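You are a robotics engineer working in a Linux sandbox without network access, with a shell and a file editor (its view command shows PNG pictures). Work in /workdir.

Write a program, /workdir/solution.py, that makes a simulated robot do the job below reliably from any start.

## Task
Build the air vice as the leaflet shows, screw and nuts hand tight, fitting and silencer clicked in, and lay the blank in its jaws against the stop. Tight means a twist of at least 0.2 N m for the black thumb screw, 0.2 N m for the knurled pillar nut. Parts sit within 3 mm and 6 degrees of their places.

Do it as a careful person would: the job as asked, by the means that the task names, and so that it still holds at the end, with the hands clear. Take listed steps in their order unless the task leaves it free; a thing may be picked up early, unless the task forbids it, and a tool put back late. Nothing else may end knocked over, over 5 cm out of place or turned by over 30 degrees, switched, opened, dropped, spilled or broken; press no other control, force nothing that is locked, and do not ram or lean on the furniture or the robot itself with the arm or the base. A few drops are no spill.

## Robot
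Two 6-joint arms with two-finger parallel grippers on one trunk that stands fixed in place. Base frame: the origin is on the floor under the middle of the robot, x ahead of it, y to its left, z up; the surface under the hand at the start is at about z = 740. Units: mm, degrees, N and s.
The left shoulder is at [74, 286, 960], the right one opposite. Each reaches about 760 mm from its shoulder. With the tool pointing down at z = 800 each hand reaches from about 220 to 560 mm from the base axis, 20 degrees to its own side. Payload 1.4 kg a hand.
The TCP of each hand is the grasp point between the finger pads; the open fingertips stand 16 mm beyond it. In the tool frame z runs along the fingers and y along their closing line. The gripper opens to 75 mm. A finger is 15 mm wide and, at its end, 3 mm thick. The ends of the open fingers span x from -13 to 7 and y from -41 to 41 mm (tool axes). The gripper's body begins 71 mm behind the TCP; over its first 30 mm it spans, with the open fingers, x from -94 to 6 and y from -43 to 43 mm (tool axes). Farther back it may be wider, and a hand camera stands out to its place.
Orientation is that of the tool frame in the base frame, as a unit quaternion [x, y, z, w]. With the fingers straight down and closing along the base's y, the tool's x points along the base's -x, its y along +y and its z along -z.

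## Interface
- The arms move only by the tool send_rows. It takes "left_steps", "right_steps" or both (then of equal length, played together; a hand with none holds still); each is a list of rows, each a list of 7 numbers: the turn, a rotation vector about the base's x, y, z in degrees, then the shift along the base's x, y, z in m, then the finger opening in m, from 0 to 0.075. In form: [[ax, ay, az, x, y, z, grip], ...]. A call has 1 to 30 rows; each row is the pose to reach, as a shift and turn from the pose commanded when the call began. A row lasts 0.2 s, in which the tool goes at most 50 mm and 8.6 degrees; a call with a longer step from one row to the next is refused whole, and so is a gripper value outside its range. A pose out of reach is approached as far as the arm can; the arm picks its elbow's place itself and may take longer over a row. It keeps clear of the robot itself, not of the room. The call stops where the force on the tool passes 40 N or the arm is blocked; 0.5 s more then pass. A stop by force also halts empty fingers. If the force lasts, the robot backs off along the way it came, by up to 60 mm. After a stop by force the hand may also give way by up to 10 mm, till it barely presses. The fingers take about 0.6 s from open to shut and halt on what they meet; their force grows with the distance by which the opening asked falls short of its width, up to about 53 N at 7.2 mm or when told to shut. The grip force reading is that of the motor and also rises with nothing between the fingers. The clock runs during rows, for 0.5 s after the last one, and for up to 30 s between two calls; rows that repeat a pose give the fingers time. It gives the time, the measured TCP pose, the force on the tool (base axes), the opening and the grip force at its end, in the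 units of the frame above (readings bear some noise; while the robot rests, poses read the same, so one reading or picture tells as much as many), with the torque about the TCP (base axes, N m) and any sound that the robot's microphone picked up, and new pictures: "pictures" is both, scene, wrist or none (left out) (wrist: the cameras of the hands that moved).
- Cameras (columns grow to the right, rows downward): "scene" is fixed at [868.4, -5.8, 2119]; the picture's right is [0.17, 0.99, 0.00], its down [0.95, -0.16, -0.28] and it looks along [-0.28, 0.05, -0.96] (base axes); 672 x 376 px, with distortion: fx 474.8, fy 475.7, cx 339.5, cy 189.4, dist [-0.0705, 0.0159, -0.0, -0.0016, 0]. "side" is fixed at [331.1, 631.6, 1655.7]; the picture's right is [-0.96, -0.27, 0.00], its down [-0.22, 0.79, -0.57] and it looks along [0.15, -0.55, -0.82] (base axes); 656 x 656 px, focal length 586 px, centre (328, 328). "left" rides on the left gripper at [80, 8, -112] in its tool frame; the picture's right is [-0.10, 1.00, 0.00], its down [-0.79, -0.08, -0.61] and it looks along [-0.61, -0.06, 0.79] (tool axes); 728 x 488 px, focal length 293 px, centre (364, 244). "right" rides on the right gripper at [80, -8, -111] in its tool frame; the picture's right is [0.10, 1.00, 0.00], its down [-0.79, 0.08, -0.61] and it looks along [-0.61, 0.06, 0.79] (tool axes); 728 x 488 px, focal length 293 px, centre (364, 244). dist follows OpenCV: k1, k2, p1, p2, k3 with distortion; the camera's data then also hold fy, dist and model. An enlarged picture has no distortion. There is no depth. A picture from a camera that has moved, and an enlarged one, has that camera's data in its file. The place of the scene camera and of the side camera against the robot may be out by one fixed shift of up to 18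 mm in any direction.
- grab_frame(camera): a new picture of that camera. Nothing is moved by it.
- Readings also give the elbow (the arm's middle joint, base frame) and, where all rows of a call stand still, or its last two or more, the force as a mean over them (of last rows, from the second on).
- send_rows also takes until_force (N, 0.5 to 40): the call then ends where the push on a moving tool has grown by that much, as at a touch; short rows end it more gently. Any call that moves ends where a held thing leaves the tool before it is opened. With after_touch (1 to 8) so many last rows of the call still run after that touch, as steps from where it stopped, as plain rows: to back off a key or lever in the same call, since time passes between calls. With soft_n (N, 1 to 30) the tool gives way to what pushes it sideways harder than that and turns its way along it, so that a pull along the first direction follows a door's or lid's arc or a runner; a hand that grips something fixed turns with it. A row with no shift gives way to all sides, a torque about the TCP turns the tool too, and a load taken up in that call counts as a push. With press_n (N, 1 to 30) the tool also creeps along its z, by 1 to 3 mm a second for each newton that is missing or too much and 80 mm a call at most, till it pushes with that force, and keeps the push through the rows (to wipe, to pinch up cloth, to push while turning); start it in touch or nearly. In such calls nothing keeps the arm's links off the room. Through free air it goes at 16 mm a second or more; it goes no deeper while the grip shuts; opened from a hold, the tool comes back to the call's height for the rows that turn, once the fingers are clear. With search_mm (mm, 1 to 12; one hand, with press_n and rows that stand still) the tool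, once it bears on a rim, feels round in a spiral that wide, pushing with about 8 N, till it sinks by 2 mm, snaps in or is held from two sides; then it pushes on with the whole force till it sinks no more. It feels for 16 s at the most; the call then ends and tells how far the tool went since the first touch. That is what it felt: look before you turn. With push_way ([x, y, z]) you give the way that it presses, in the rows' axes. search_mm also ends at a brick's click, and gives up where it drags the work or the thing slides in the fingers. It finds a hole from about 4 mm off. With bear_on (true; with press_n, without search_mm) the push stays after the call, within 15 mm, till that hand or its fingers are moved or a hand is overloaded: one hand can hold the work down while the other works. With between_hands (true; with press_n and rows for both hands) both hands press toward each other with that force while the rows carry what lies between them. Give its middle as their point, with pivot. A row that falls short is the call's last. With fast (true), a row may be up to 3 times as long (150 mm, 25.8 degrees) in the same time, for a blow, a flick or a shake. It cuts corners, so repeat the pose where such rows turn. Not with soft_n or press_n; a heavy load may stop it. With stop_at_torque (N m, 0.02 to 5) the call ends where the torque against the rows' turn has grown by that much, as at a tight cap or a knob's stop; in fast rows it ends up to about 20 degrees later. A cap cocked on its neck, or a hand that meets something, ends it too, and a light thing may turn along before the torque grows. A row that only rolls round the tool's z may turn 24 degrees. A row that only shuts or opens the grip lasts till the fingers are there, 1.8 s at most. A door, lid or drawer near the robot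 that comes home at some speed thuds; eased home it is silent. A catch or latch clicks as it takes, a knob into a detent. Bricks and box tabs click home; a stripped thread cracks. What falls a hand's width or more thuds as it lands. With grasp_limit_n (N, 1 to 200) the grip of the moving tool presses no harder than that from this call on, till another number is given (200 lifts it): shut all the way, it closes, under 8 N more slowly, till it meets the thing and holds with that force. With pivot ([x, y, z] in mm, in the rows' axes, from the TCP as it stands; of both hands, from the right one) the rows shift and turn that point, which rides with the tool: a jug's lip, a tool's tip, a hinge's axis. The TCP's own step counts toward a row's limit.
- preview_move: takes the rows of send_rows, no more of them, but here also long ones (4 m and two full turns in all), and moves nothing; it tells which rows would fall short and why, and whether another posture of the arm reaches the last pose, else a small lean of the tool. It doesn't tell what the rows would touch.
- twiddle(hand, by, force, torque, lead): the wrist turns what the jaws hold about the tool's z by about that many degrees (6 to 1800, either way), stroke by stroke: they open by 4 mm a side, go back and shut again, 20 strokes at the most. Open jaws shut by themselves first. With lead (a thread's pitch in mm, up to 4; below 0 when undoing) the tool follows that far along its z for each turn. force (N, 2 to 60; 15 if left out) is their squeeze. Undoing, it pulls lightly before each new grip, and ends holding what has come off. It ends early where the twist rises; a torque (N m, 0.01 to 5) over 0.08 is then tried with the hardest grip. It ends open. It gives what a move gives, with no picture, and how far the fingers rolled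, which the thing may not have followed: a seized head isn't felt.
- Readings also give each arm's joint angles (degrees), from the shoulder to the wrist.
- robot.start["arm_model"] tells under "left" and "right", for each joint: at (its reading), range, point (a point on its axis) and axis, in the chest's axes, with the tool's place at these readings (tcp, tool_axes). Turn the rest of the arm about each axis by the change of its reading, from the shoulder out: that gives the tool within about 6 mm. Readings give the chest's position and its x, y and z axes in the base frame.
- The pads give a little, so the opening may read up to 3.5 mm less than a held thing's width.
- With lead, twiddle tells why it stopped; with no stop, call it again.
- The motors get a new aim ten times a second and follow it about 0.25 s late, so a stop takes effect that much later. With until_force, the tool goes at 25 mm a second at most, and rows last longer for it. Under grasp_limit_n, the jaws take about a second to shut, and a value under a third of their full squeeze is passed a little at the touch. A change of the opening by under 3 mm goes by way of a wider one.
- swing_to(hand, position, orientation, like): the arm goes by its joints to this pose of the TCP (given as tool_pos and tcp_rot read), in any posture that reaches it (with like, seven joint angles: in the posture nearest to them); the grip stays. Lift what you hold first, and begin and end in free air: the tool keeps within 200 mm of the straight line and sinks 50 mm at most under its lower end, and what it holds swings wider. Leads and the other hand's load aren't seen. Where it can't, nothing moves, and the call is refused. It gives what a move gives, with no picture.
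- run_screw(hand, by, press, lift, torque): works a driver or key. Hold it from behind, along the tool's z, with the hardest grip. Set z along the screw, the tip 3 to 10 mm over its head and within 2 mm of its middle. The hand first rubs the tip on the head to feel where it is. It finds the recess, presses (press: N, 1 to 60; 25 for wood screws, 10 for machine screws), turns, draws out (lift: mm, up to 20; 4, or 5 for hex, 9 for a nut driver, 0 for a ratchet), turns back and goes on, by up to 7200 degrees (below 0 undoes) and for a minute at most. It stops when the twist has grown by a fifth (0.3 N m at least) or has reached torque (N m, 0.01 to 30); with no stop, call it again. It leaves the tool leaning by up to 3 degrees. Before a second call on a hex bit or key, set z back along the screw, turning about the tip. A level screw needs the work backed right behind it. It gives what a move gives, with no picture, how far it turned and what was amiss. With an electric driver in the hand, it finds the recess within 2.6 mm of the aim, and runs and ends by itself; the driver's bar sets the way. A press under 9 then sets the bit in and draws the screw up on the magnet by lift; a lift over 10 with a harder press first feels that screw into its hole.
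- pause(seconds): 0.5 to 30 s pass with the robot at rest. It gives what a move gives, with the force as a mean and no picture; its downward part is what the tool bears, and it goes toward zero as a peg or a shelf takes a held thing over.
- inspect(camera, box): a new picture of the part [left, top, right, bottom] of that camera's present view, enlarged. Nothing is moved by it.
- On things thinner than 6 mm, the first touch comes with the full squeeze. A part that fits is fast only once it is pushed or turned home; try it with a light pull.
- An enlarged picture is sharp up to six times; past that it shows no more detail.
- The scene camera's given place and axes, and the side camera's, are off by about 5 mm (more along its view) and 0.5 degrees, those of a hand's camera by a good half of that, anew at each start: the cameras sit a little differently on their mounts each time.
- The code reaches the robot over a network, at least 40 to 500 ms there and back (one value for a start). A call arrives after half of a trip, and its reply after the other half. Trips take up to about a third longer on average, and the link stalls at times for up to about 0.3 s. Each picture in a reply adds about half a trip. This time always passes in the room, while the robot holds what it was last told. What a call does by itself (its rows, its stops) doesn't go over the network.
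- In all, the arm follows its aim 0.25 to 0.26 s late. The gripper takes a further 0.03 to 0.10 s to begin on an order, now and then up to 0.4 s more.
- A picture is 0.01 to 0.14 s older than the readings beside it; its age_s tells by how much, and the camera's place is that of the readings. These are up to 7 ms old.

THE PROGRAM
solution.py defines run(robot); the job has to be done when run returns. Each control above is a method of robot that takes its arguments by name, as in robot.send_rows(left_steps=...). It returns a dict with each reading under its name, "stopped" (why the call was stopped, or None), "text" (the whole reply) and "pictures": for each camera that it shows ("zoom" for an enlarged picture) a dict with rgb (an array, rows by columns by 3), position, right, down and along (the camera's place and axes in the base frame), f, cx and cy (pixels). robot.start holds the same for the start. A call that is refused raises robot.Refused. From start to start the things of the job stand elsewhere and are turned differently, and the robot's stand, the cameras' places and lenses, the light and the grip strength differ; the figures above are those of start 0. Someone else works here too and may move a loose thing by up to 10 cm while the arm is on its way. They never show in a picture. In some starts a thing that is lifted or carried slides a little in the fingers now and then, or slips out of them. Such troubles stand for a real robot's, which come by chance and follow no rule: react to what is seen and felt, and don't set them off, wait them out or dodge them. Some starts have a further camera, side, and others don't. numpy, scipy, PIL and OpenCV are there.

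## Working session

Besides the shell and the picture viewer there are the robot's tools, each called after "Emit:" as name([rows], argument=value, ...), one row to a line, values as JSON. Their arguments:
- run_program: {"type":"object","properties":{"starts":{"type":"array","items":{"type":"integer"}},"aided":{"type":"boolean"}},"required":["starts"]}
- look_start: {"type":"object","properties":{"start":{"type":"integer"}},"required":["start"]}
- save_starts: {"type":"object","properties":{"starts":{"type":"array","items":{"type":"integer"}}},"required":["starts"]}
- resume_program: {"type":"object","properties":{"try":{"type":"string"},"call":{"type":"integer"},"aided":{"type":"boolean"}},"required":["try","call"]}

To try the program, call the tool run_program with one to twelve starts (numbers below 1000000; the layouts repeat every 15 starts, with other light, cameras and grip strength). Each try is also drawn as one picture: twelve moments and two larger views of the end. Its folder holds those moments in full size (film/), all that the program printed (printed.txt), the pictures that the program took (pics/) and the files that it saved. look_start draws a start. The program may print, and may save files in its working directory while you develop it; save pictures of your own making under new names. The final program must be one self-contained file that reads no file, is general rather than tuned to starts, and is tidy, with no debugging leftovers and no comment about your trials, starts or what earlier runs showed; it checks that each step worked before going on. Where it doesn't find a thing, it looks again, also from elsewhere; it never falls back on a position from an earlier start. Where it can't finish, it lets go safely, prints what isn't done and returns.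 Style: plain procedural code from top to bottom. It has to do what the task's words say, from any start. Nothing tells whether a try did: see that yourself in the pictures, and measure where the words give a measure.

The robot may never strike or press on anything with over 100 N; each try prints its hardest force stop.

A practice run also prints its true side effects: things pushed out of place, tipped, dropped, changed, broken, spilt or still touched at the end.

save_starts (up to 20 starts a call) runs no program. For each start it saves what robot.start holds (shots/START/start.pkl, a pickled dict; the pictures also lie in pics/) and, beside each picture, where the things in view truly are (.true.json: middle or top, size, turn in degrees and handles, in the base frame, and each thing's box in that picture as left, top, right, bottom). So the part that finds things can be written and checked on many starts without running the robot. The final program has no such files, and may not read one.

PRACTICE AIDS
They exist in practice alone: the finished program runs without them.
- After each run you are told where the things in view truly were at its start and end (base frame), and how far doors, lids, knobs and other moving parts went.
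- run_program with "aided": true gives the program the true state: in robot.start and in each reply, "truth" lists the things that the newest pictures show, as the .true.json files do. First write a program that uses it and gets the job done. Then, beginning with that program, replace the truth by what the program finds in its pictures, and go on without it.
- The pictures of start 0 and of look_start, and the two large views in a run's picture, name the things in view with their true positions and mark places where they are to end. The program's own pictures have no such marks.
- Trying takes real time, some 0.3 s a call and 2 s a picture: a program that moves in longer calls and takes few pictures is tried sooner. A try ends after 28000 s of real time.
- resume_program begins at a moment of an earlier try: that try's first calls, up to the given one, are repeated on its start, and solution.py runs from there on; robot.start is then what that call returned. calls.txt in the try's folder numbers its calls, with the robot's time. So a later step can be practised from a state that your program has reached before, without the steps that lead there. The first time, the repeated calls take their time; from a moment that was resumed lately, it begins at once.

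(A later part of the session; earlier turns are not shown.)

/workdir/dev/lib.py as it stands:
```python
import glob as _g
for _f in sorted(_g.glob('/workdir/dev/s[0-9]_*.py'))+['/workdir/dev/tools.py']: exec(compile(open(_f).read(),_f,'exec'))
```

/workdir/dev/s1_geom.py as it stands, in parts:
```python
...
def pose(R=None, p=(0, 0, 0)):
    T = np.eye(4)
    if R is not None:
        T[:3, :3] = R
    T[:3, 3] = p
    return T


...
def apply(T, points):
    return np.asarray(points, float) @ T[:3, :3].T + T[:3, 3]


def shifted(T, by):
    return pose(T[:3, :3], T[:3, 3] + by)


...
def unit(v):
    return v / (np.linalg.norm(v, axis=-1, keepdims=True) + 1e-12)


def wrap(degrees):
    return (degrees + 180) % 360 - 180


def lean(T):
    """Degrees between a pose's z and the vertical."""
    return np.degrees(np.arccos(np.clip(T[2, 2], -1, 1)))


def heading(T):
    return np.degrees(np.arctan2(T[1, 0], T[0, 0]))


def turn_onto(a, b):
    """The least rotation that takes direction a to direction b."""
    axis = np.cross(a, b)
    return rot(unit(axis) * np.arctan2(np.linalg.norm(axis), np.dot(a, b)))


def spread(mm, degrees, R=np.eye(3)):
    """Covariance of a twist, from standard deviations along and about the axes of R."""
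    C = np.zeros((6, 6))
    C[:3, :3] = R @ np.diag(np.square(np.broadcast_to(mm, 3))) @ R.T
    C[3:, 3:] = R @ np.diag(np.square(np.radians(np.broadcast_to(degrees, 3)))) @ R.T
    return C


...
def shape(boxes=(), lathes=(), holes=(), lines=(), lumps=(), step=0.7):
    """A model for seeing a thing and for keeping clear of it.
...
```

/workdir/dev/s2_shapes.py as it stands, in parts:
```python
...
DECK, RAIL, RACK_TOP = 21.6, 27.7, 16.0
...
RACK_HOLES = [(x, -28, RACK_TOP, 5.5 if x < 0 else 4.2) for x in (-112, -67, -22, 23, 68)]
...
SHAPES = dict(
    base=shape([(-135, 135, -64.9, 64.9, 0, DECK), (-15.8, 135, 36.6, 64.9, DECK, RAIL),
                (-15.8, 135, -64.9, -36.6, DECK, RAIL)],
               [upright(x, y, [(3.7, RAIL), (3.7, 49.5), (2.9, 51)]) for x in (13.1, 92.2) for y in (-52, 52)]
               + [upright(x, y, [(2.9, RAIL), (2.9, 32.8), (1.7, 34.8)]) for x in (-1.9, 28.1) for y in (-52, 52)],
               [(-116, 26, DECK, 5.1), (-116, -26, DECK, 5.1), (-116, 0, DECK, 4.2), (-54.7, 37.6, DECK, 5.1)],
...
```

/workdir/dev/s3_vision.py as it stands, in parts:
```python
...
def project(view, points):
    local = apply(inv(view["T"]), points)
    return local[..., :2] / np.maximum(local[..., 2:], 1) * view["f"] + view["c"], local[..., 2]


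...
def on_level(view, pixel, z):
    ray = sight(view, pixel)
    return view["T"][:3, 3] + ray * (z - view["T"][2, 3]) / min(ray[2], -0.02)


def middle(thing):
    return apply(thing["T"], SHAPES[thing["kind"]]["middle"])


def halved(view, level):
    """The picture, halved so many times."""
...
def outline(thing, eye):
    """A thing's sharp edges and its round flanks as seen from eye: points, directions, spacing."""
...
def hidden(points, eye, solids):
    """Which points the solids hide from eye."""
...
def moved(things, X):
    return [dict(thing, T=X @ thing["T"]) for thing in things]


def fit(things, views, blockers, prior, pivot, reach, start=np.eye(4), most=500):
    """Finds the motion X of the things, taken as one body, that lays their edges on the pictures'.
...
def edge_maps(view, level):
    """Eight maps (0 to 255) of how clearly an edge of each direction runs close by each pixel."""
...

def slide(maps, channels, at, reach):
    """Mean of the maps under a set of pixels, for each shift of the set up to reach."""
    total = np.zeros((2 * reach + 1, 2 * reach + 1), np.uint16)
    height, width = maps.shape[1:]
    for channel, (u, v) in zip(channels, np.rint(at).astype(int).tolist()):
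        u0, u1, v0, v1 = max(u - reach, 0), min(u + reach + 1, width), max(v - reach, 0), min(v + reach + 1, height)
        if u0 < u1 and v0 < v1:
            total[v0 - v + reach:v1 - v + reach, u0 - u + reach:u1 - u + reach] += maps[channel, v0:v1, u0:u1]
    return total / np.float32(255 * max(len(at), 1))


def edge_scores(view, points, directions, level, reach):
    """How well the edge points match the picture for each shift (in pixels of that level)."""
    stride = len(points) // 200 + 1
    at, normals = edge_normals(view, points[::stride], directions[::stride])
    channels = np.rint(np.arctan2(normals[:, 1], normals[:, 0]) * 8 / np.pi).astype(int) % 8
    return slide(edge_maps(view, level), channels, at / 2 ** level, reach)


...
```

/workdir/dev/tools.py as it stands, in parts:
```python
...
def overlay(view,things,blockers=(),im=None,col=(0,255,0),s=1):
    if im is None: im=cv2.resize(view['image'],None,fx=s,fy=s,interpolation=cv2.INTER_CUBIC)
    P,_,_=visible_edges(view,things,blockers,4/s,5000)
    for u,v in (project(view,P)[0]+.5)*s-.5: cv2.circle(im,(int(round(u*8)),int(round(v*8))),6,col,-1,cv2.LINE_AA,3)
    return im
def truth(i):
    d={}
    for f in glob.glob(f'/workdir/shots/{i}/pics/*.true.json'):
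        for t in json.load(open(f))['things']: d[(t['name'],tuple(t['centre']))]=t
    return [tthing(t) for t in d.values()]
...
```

```bash
cd /workdir/dev && cat >> s2_shapes.py <<'E'
ROUND = ("dowel", "screw", "nut", "spacer", "silencer", "fitting", "pin")
E
cat >> s5_find.py <<'E'


# Colours are logarithms of red / green, green / blue and green, less the table's: (mean, tolerance).
STEEL, BLACK = ((-0.23, -0.29, 0.5), (0.08, 0.1, 0.6)), ((-0.23, -0.31, -0.5), (0.08, 0.1, 0.45))
TINTS = dict(base=((-0.35, -0.45, 0), (0.1, 0.1, 0.6)), rack=((-0.05, 0.1, 0.15), (0.06, 0.08, 0.4)),
             fixed=BLACK, screw=BLACK, slider=((0.8, -0.1, -0.5), (0.25, 0.2, 0.8)),
             keeper=((-0.06, 0.55, 0.5), (0.12, 0.2, 0.6)), guard=((-0.05, 0.85, 0.4), (0.1, 0.3, 0.6)),
             pin=((0.4, 0.3, 0), (0.13, 0.3, 0.6)), fitting=((-0.75, -0.8, 0), (0.25, 0.25, 0.7)),
             silencer=((0.1, 0.55, -0.1), (0.12, 0.22, 0.6)), table=((0, 0, 0), (0.08, 0.12, 0.8)))
KINDS = dict(cylinder=1, slider=1, fixed=1, blank=1, guard=1, keeper=2, soft=2, screw=1, nut=4, spacer=1, pin=1,
             fitting=1, silencer=1, dowel=2)


def tint_map(top, kind):
    """How well (0 to 1) each pixel of the halved view has the colour of that kind of thing."""
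    if "colours" not in top["cache"]:
        colours = cv2.transform(np.log(halved(top, 1) + 3), np.array([[1.0, -1, 0], [0, 1, -1], [0, 1, 0]]))
        sample = colours[::4, ::4].reshape(-1, 3)
        wood = sample[(np.abs(sample[:, :2] - (0.27, 0.31)) < 0.13).all(1)]
        top["cache"]["colours"] = colours - np.float32(np.median(wood, axis=0) if len(wood) else (0.27, 0.31, 4.8))
    mean, tolerance = np.float32(TINTS.get(kind, STEEL))
    return np.exp(-0.5 * cv2.transform(((top["cache"]["colours"] - mean) / tolerance) ** 2, np.ones((1, 3))) ** 1.5)


def rests(kind):
    """The poses in which a thing can lie on a level surface, the upright one first."""
    model = SHAPES[kind]
    volumes = [ConvexHull(piece).volume for piece in model["pieces"]]
    planes = ConvexHull(model["corners"] - np.average(model["centres"], 0, volumes)).equations
    ups = [UP]
    for plane in planes:
        up = -plane[:3] if kind not in ROUND else np.array([np.hypot(*plane[:2]), 0, -plane[2]])
        if plane[3] > planes[planes[:, :3] @ plane[:3] > 0.7, 3].max() - 0.01 and max(ups @ up) < 0.99:
            ups.append(up)
    return [resting(kind, turn_onto(up + (1e-6, 0, 0), UP)) for up in ups]


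def resting(kind, R):
    """The pose with that turn which puts a thing on z = 0, its middle over the origin."""
    model = SHAPES[kind]
    return pose(R, -np.r_[(R @ model["middle"])[:2], (model["corners"] @ R[2]).min()])


def stencil(kind, rest):
    """What shows of a thing from straight above: edge points, their directions, points just inside and outside."""
    thing, eye = dict(kind=kind, T=rest), UP * 900
    points, directions, gaps = outline(thing, eye)
    shown = ~hidden(points, eye, [thing]) & (np.abs(directions[:, 2]) < 0.95)
    length = np.cumsum(gaps * shown)
    chosen = np.searchsorted(length, (np.arange(70) + 0.5) / 70 * length[-1])
    points, directions = points[chosen], directions[chosen]
    across = unit(np.cross(directions, UP)) * np.clip(SHAPES[kind]["radius"] / 20, 2.5, 5)
    beside = np.vstack([points + across, points - across])
    inside = hidden(eye + (beside - eye) * 1.2, eye, [thing])
    return points, directions, beside[inside][::2], beside[~inside][::2]


def sightings(top, tint, kind, rest, most):
    """The best places for a thing in that rest: score, turn, and the pixel of a point of it."""
    points, directions, inside, outside = stencil(kind, rest)
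    anchor = points.mean(0)
    maps = np.concatenate([edge_maps(top, 1), np.uint8(tint * 255)[None]])
    symmetric = 360 if kind not in ("slider", "guard", "blank") or lean(rest) > 1 else 180
    step = min(300 / np.ptp(points[:, :2], axis=0).max(), 15)
    best, turns = np.zeros(tint.shape, np.float32), np.zeros(tint.shape, np.float32)
    for turn in [0] if kind in ROUND and abs(rest[2, 2]) > 0.99 else np.arange(0, symmetric, step):
        axes = rz(-turn) @ top["T"][:3, :2]
        at = [(p - anchor) @ axes * top["f"] / 2 / (top["T"][2, 3] - TABLE - anchor[2]) for p in (points, inside, outside)]
        along = directions @ axes
        channels = np.rint(np.arctan2(along[:, 0], -along[:, 1]) * 8 / np.pi).astype(int) % 8
        colour = slide(maps, [8] * len(at[1]), at[1]) - 0.5 * slide(maps, [8] * len(at[2]), at[2])
        score = (slide(maps, channels, at[0]) + 0.05) * colour
        turns[score > best] = turn
        best = np.maximum(best, score)
    found = []
    for _ in range(most):
        _, score, _, (u, v) = cv2.minMaxLoc(best)
        found.append((score, pose(rz(turns[v, u])) @ shifted(rest, -anchor), anchor[2], np.array([2.0 * u, 2.0 * v])))
        cv2.circle(best, (u, v), 10, 0, -1)
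    return [sighting for sighting in found if sighting[0] > 0.03]


def levels(things, kind, T):
    """The heights at which a thing with its foot about there may stand."""
    found = {0}
    for thing in things:
        x, y, _ = apply(inv(thing["T"]), T[:3, 3])
        if thing["kind"] == "rack" and abs(x) < 140 and abs(y) < 57:
            found = {RACK_TOP} | (found if abs(x) > 130 or abs(y) > 47 or lean(T) > 5 else set())
            if kind in ROUND and min(np.hypot(x - hole[0], y - hole[1]) for hole in RACK_HOLES) < 3:
                found.add(dict(pin=4, dowel=4, screw=4, silencer=8, fitting=8).get(kind, RACK_TOP))
        if thing["kind"] == "base" and abs(x) < 135 and abs(y) < 65:
            found = {DECK, RAIL} | (found if lean(T) > 5 else set())
    return found


def candidates(top, others, things, kind, poses, most, bare=("rack",)):
    """Things of a kind that the view from above shows besides the known ones, the clearest first."""
    tint = tint_map(top, kind)
    for thing in things:
        for piece in SHAPES[thing["kind"]]["pieces"][thing["kind"] in bare:]:
            corners = project(top, apply(thing["T"], piece))[0] / 2
            cv2.fillConvexPoly(tint, cv2.convexHull(np.rint(corners).clip(-9999, 9999).astype(np.int32)), 0)
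    found = []
    seen = sorted((s for rest in poses for s in sightings(top, tint, kind, rest, most)), key=lambda s: -s[0])
    for score, T, height, pixel in seen[:most + len(poses) - 1]:
        for level in (0, 4, 8, RACK_TOP, DECK, RAIL):
            thing = dict(kind=kind, T=shifted(T, on_level(top, pixel, TABLE + level + height)), doubt=1.5)
            if level in levels(things, kind, thing["T"]):
                loose = 0.3 if lean(T) < 1 else 6
                result = fit([thing], [top] + others, things, spread((3, 3, loose), (loose, loose, 5)), middle(thing), 3)
                clear = (result["support"] + score) * min(1, result["count"] / 12)
                found.append(dict(thing, T=result["X"] @ thing["T"], clear=clear))
    found.sort(key=lambda thing: -thing["clear"])
    return [thing for i, thing in enumerate(found)
            if all(np.linalg.norm((middle(thing) - middle(other))[:2]) > 0.8 * SHAPES[kind]["radius"] for other in found[:i])]
E
python3 - <<'E'
s=open('s3_vision.py').read()
i=s.index('def slide'); j=s.index('def edge_scores')
s=s[:i]+'''def slide(maps, channels, at, size=None):
    """Mean of the maps under a set of pixels, for each shift of the set up to size (the maps' own, if none)."""
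    height, width = maps.shape[1:]
    total = np.zeros(size or (height, width), np.uint16)
    for channel, (u, v) in zip(channels, np.rint(at).astype(int).tolist()):
        u0, u1, v0, v1 = max(u, 0), min(u + total.shape[1], width), max(v, 0), min(v + total.shape[0], height)
        if u0 < u1 and v0 < v1:
            total[v0 - v:v1 - v, u0 - u:u1 - u] += maps[channel, v0:v1, u0:u1]
    return total / np.float32(255 * max(len(at), 1))


'''+s[j:].replace("at / 2 ** level, reach)","at / 2 ** level - reach, (2 * reach + 1,) * 2)",1)
open('s3_vision.py','w').write(s)
E
cat > f1.py <<'E'
from lib import *
import time
TOPS=pickle.load(open('TOPS.pkl','rb')); W={}
for i in map(int,sys.argv[1:]):
    top=TOPS[i]; things=[]; t0=time.time(); TR=moved(truth(i),top['X']); out=[]
    for kind,n in {'base':1,'leaflet':1,'rack':1,**KINDS}.items():
        c=candidates(top,[],things,kind,rests(kind)[:1],n+3)
        if kind=='base':
            f=fit(c[:1],[top],[],spread(20,(.01,.01,1)),middle(c[0]),4); c[0]['T']=f['X']@c[0]['T']; dz=TABLE-c[0]['T'][2,3]
            top['T'][2,3]+=dz; c[0]['T'][2,3]+=dz; TR=moved(TR,pose(p=(0,0,dz))); out.append('dz %.1f'%dz)
        things+=c[:n]; s=kind+' '+','.join('%.2f'%t['clear'] for t in c[:n])+'|'+''.join('%.2f'%t['clear'] for t in c[n:n+1])
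        for t in TR:
            if t['kind']==kind and c:
                b=min(c[:n],key=lambda x:np.linalg.norm(middle(x)-middle(t))); e=np.linalg.norm((middle(b)-middle(t))[:2]); ye=wrap(heading(b['T'])-heading(t['T']))
                if kind in('slider','guard','blank'): ye=wrap(2*ye)/2
                if e>5 or (kind not in ROUND and abs(ye)>3): s+=' ERR %.0f %.0f'%(e,ye)
        out.append(s)
    print(i,round(time.time()-t0),'s;','; '.join(out)); top['cache'].clear()
    cv2.imwrite(f'../v/s{i}.png',overlay(top,things)[...,::-1])
E
python3 -c "
from lib import *
for k in KINDS: print(k,[int(lean(T)) for T in rests(k)],end='; ')"; python3 f1.py 0 1 & python3 f1.py 2 3; wait
```

```text
cylinder [0, 179, 89, 89]; slider [0, 179, 112, 89, 89, 112]; fixed [0, 89, 89, 89, 89, 179]; blank [0, 89, 89, 89, 89, 179]; guard [0, 89, 89, 89, 89, 179]; keeper [0, 89, 89, 89, 89, 179]; soft [0, 137, 89, 89, 89, 89]; screw [0, 80, 179]; nut [0, 78, 179]; spacer [0, 89, 179]; pin [0, 89, 179]; fitting [0, 94, 179]; silencer [0, 100, 179]; dowel [0, 89, 179]; 2 47 s; dz -4.6; base 0.73|; leaflet 1.29|; rack 1.08|; cylinder 1.18|0.49; slider 0.66| ERR 8 -4; fixed 1.34|0.50; blank 1.49|0.93; guard 1.55|0.86; keeper 1.52| ERR 255 154; soft 1.39,1.21|0.73; screw 1.76|0.64; nut 1.64,1.62,1.60,1.59|0.80; spacer 1.51|0.95; pin 1.33|; fitting 1.55|0.63; silencer 0.97|0.74; dowel 1.41,1.35|0.85
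3 47 s; dz -0.4; base 1.30|; leaflet 1.49|1.43; rack 1.04|; cylinder 1.09|0.38; slider 0.48| ERR 6 1; fixed 1.39|0.54; blank 1.48|0.66; guard 1.47|0.96; keeper 1.51,1.36|; soft 1.32,1.32|0.51; screw 1.65|0.52 ERR 6 -3; nut 1.56,1.49,1.47,1.31|0.61; spacer 1.44|0.90; pin 1.54|; fitting 1.58|; silencer 1.41|; dowel 1.39,1.28|0.56
0 51 s; dz -13.8; base 0.69|; leaflet 1.42|1.36; rack 1.03|; cylinder 1.18|0.50; slider 0.69|; fixed 1.30|0.51; blank 1.55|1.02; guard 1.51|; keeper 0.52,0.29| ERR 137 21 ERR 309 128; soft 1.23,1.19|0.85; screw 1.72|0.49; nut 1.55,1.54,1.43,0.99|0.81; spacer 0.90|0.81; pin 1.53|; fitting 1.55|0.46; silencer 0.78|0.71; dowel 1.58,1.51|0.88
1 54 s; dz -5.2; base 0.74|; leaflet 1.43|1.36; rack 1.09|; cylinder 1.19|0.32; slider 1.23|; fixed 1.22|0.49; blank 1.55|0.58; guard 1.50|; keeper 1.09| ERR 230 94 ERR 1 -180; soft 1.22,1.20|0.61; screw 1.75|0.58; nut 1.58,1.56,1.55,0.38|0.36 ERR 76 50; spacer 1.27|1.08; pin 1.54|; fitting 1.60|; silencer 1.30|0.50; dowel 1.52,0.40|0.38 ERR 212 -40
```

```bash
cd /workdir && ls dev runs && wc -l dev/s*.py
```

```text
dev:
B.pkl
B2.pkl
J.pkl
O.pkl
O2.pkl
TOPS.pkl
V.pkl
__pycache__
b1.py
b2.py
b3.py
c1.py
d1.py
d2.py
d3.py
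d4.py
dims.json
exp.py
f1.py
g1.py
g2.py
g3.py
kin.py
lib.py
o1.py
ortho.py
plib.py
plot.py
pmodels.py
reach.py
s1_geom.py
s2_shapes.py
s3_vision.py
s4_arm.py
s5_find.py
t.py
tools.py

runs:
002_start1
003_start1
004_start1
005_start1
006_start1
007_start0
007_start1
007_start10
007_start11
007_start2
007_start3
007_start4
007_start5
007_start6
007_start7
007_start8
007_start9
008_start2
009_start9
010_start9
011_start2
011_start9
012_start9
  197 dev/s1_geom.py
   56 dev/s2_shapes.py
  256 dev/s3_vision.py
   37 dev/s4_arm.py
  145 dev/s5_find.py
  691 total
```

```bash
cd /workdir/dev && cat s1_geom.py s2_shapes.py
```

```text
"""Builds the air vice of the leaflet and lays the blank in its jaws.

Lengths are in mm. Poses are 4 x 4 matrices. A small motion ("twist") is a shift followed by a
rotation vector in radians, about a given pivot.
"""
import itertools
from types import SimpleNamespace

import cv2
import numpy as np
from scipy.spatial import ConvexHull
from scipy.spatial.transform import Rotation

TABLE = 740.0
UP = np.array([0.0, 0.0, 1.0])
DOWN = np.diag([-1.0, 1.0, -1.0])


# ---------------------------------------------------------------- poses

def rot(vector):
    return cv2.Rodrigues(np.asarray(vector, float))[0]


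def rotvec(R):
    return Rotation.from_matrix(R).as_rotvec()


def rx(degrees):
    return rot([np.radians(degrees), 0, 0])


def ry(degrees):
    return rot([0, np.radians(degrees), 0])


def rz(degrees):
    return rot([0, 0, np.radians(degrees)])


def pose(R=None, p=(0, 0, 0)):
    T = np.eye(4)
    if R is not None:
        T[:3, :3] = R
    T[:3, 3] = p
    return T


def inv(T):
    return pose(T[:3, :3].T, -T[:3, :3].T @ T[:3, 3])


def apply(T, points):
    return np.asarray(points, float) @ T[:3, :3].T + T[:3, 3]


def shifted(T, by):
    return pose(T[:3, :3], T[:3, 3] + by)


def about(R, pivot):
    return pose(R, pivot - R @ pivot)


def twist_pose(twist, pivot):
    return shifted(about(rot(twist[3:]), pivot), twist[:3])


def pose_twist(X, pivot):
    return np.r_[apply(X, pivot) - pivot, rotvec(X[:3, :3])]


def unit(v):
    return v / (np.linalg.norm(v, axis=-1, keepdims=True) + 1e-12)


def wrap(degrees):
    return (degrees + 180) % 360 - 180


def lean(T):
    """Degrees between a pose's z and the vertical."""
    return np.degrees(np.arccos(np.clip(T[2, 2], -1, 1)))


def heading(T):
    return np.degrees(np.arctan2(T[1, 0], T[0, 0]))


def turn_onto(a, b):
    """The least rotation that takes direction a to direction b."""
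    axis = np.cross(a, b)
    return rot(unit(axis) * np.arctan2(np.linalg.norm(axis), np.dot(a, b)))


def spread(mm, degrees, R=np.eye(3)):
    """Covariance of a twist, from standard deviations along and about the axes of R."""
    C = np.zeros((6, 6))
    C[:3, :3] = R @ np.diag(np.square(np.broadcast_to(mm, 3))) @ R.T
    C[3:, 3:] = R @ np.diag(np.square(np.radians(np.broadcast_to(degrees, 3)))) @ R.T
    return C


def lever(by):
    """Carries a twist over to a pivot that lies `by` farther on."""
    A = np.eye(6)
    A[:3, 3:] = np.cross(by, np.eye(3))
    return A


# ---------------------------------------------------------------- shapes

def hull_planes(points):
    """The outward planes of a convex piece, padded to a fixed number."""
    planes = np.unique(ConvexHull(points).equations.round(4), axis=0)
    return planes[np.arange(14) % len(planes)]


def line_points(a, b, step):
    a, b = np.asarray(a, float), np.asarray(b, float)
    count = int(np.linalg.norm(b - a) / step + 1.37)
    return a + np.outer((np.arange(count) + 0.5) / count, b - a), np.tile(unit(b - a), (count, 1))


def ring_points(F, radius, z, count):
    a = (np.arange(count) + 0.5) * 2 * np.pi / count
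    points = np.c_[radius * np.cos(a), radius * np.sin(a), np.full(count, z)]
    return apply(F, points), np.c_[-np.sin(a), np.cos(a), 0 * a] @ F[:3, :3].T


def box_creases(boxes, step):
    """Points and directions along the sharp edges of a union of boxes."""
    found = []
    for box, axis, i, j in itertools.product(boxes, range(3), (0, 1), (0, 1)):
        u, v = (axis + 1) % 3, (axis + 2) % 3
        ends = np.zeros((2, 3))
        ends[:, axis], ends[:, u], ends[:, v] = box[axis], box[u, i], box[v, j]
        points, directions = line_points(*ends, step)
        filled = 0
        for su, sv in itertools.product((-0.02, 0.02), repeat=2):
            probe = (points + su * np.eye(3)[u] + sv * np.eye(3)[v])[:, None]
            filled += ((probe > boxes[:, :, 0]) & (probe < boxes[:, :, 1])).all(2).any(1)
        found.append((points[filled % 2 == 1], directions[filled % 2 == 1]))
    return found


def shape(boxes=(), lathes=(), holes=(), lines=(), lumps=(), step=0.7):
    """A model for seeing a thing and for keeping clear of it.

    boxes: (x0, x1, y0, y1, z0, z1); lathes: (frame, [(radius, z), ...]); holes: rims as
    (x, y, z, radius); lines: pairs of points; lumps: convex point sets that show no edges.
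    """
    boxes = np.array(boxes, float).reshape(-1, 3, 2)
    edges = box_creases(boxes, step) + [line_points(a, b, step) for a, b in lines]
    pieces = [np.array(list(itertools.product(*box))) for box in boxes]
    pieces += [np.array(lump, float) for lump in lumps]
    cones = []
    for F, profile in lathes:
        edges += [ring_points(F, r, z, int(r * 9 + 4.37)) for r, z in profile]
        for (r0, z0), (r1, z1) in zip(profile, profile[1:]):
            if z1 > z0:
                pieces.append(np.vstack([ring_points(F, r0, z0, 12)[0], ring_points(F, r1, z1, 12)[0]]))
            if z1 > z0 + 2:
                cones.append((F, r0, z0, r1, z1))
    edges += [ring_points(pose(p=(x, y, 0)), r, z, int(r * 9 + 4.37)) for x, y, z, r in holes]
    edges.append((np.zeros((0, 3)), np.zeros((0, 3))))
    corners = np.vstack(pieces)
    middle = (corners.min(0) + corners.max(0)) / 2
    return dict(points=np.vstack([e[0] for e in edges]), directions=np.vstack([e[1] for e in edges]),
                gaps=np.concatenate([np.full(len(e[0]), step if np.ptp(e[1], axis=0).max() < 0.1 else 0.7)
                                     for e in edges if len(e[0])] + [[]]),
                cones=cones, pieces=pieces, planes=np.array([hull_planes(p) for p in pieces]),
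                centres=np.array([p.mean(0) for p in pieces]),
                radii=np.array([np.linalg.norm(p - p.mean(0), axis=1).max() for p in pieces]),
                corners=corners, middle=middle, radius=np.linalg.norm(corners - middle, axis=1).max())


def upright(x, y, profile):
    return pose(p=(x, y, 0)), profile


def drum(radius, z0, z1, x=0):
    return np.vstack([ring_points(pose(p=(x, 0, 0)), radius, z, 12)[0] for z in (z0, z1)])


def block(x0, x1, y0, y1, z0, z1):
    return list(itertools.product((x0, x1), (y0, y1), (z0, z1)))


def t_slot(face, way, half):
    """The boxes around a jaw's T slot, which goes in from x = face."""
    x0, x1, x2 = face, face + way * 4.07, face + way * 9.1
    boxes = [(*sorted((x0, x2)), -half, half, 0, 8.2)]
    for side in (-1, 1):
        boxes.append((*sorted((x0, x1)), *sorted((side * 4.96, side * half)), 8.2, 32))
        boxes.append((*sorted((x1, x2)), *sorted((side * 9.9, side * half)), 8.2, 32))
    return boxes


def finger(side):
    """One finger, with its flat inner face at y = 0 of the tool frame."""
    def section(x0, x1, thickness, z):
        return [(x0, 0, z), (x1, 0, z), (x1, side * thickness, z), (x0, side * thickness, z)]
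    tip, waist, root = section(-6, 5.8, 2.7, 16), section(-26.9, 6.6, 7, -11.3), section(-62, 7, 22.6, -50)
    heel = section(-60, 0, 19, -42) + section(-97, 7, 28, -55) + section(-97, 7, 28, -71)
    return shape(lumps=[tip + waist, waist + root, heel],
                 lines=[(tip[0], tip[1]), (tip[1], tip[2]), (tip[2], waist[2]), (waist[2], root[2]), (tip[0], waist[0])])


# Each thing's frame is at the middle of its foot. The base's x runs from the fixed jaw to the cylinder.
DECK, RAIL, RACK_TOP = 21.6, 27.7, 16.0
PLATE = [(-15.1, -36.5, DECK), (58.3, -36.5, DECK), (58.3, 36.5, DECK), (-15.1, 36.5, DECK)]
RACK_HOLES = [(x, -28, RACK_TOP, 5.5 if x < 0 else 4.2) for x in (-112, -67, -22, 23, 68)]
STEM = upright(0, 0, [(3.1, 0), (3.9, 0.9), (3.9, 8)])
SHAPES = dict(
    base=shape([(-135, 135, -64.9, 64.9, 0, DECK), (-15.8, 135, 36.6, 64.9, DECK, RAIL),
                (-15.8, 135, -64.9, -36.6, DECK, RAIL)],
               [upright(x, y, [(3.7, RAIL), (3.7, 49.5), (2.9, 51)]) for x in (13.1, 92.2) for y in (-52, 52)]
               + [upright(x, y, [(2.9, RAIL), (2.9, 32.8), (1.7, 34.8)]) for x in (-1.9, 28.1) for y in (-52, 52)],
               [(-116, 26, DECK, 5.1), (-116, -26, DECK, 5.1), (-116, 0, DECK, 4.2), (-54.7, 37.6, DECK, 5.1)],
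               [(PLATE[i - 1], PLATE[i]) for i in range(4)], step=2),
    rack=shape([(-135, 135, -52, 52, 0, RACK_TOP)],
               [upright(x, 28, [(3.7, RACK_TOP), (3.7, 26.6), (2.5, 28)]) for x in (-112, -58, -4, 50, 113)],
               RACK_HOLES, step=2),
    leaflet=shape(lumps=[block(0, 230, -210, 210, 0, 4) + [(150, -210, 280), (150, 210, 280)]], step=2,
                  lines=[((0, -210, 4), (0, 210, 4)), ((0, -210, 4), (20, -210, 41)), ((0, 210, 4), (20, 210, 41))]),
    spacer=shape(lathes=[upright(0, 0, [(9, 0), (9, 14)])], holes=[(0, 0, 14, 4.3), (0, 0, 0, 4.3)]),
    dowel=shape(lathes=[upright(0, 0, [(3.5, 0), (5, 1.7), (5, 28.3), (3.5, 30)])]),
    fixed=shape([(-19, 9.9, -38, 38, 0, 32)] + t_slot(19, -1, 38),
                holes=[(-5, y, z, r) for y, r in ((-26, 5.35), (0, 4.25), (26, 5.35)) for z in (0, 32)]),
    screw=shape(lathes=[upright(0, 0, [(2.8, 0), (3.9, 1.5), (3.9, 42), (8, 42), (8, 52), (13.1, 52), (13.1, 66)])]),
    slider=shape([(-10.9, 10.9, -25, 25, 0, 32), (-20, 20, 25, 36, 0, 5.7), (-20, 20, -36, -25, 0, 5.7)]
                 + t_slot(-20, 1, 25) + t_slot(20, -1, 25)),
    keeper=shape([(-24, 24, -18, 18, 0, 10)],
                 holes=[(x, 7, z, r) for x, r in ((-15.1, 3.8), (0, 4.7), (15.1, 3.8)) for z in (0, 10)]),
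    cylinder=shape([(-30, 30, -25, 25, 0, 42), (-20, 20, 25, 63, 6, 15.9), (-20, 20, -63, -25, 6, 15.9)],
                   [(pose(ry(-90), (0, 0, 20.3)), [(9.9, 30), (9.9, 31), (3.9, 31), (3.9, 74), (8.2, 74), (8.2, 78)])],
                   [(0, y, z, 4.5) for y in (-52, 52) for z in (6, 15.9)] + [(x, 0, 42, 4.25) for x in (-18, 18)]),
    nut=shape(lathes=[upright(0, 0, [(7.5, 0), (7.5, 23.8), (12.6, 23.8), (12.25, 37)])],
              holes=[(0, 0, 37, 4.3), (0, 0, 0, 4.3)]),
    soft=shape([(0, 7.6, -28, 28, 0, 40), (7.6, 11.6, -28, 28, 0, 35), (-4.7, 0, -4.4, 4.4, 10.5, 31.8),
                (-9.1, -4.7, -9.3, 9.3, 10.5, 31.8)]),
    guard=shape([(-16.4, 16.4, -25.5, 25.5, 33.6, 36.3), (-16.4, 16.4, 22.7, 25.5, 0, 33.6),
                 (-16.4, 16.4, -25.5, -22.7, 0, 33.6)]),
    silencer=shape(lathes=[STEM, upright(0, 0, [(6.8, 16), (5.2, 30.1), (4, 31.5)])], lumps=[drum(7.8, 8, 16)]),
    fitting=shape(lathes=[STEM, upright(0, 0, [(7, 16), (7, 27)])], holes=[(0, 0, 27, 2.9)], lumps=[drum(7.8, 8, 16)]),
    pin=shape(lathes=[upright(0, 0, [(3.6, 0), (5, 1.6), (5, 51.6), (5, 64.5), (3.8, 66)])]),
    blank=shape([(-32, 32, -28.2, 28.2, 0, 19)]),
    finger=finger(1),
    thumb=finger(-1),
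    palm=shape(lumps=[block(-97, 7, -45, 45, -90, -64), drum(33, -250, -90, -44)]),
)
ROUND = ("dowel", "screw", "nut", "spacer", "silencer", "fitting", "pin")
```

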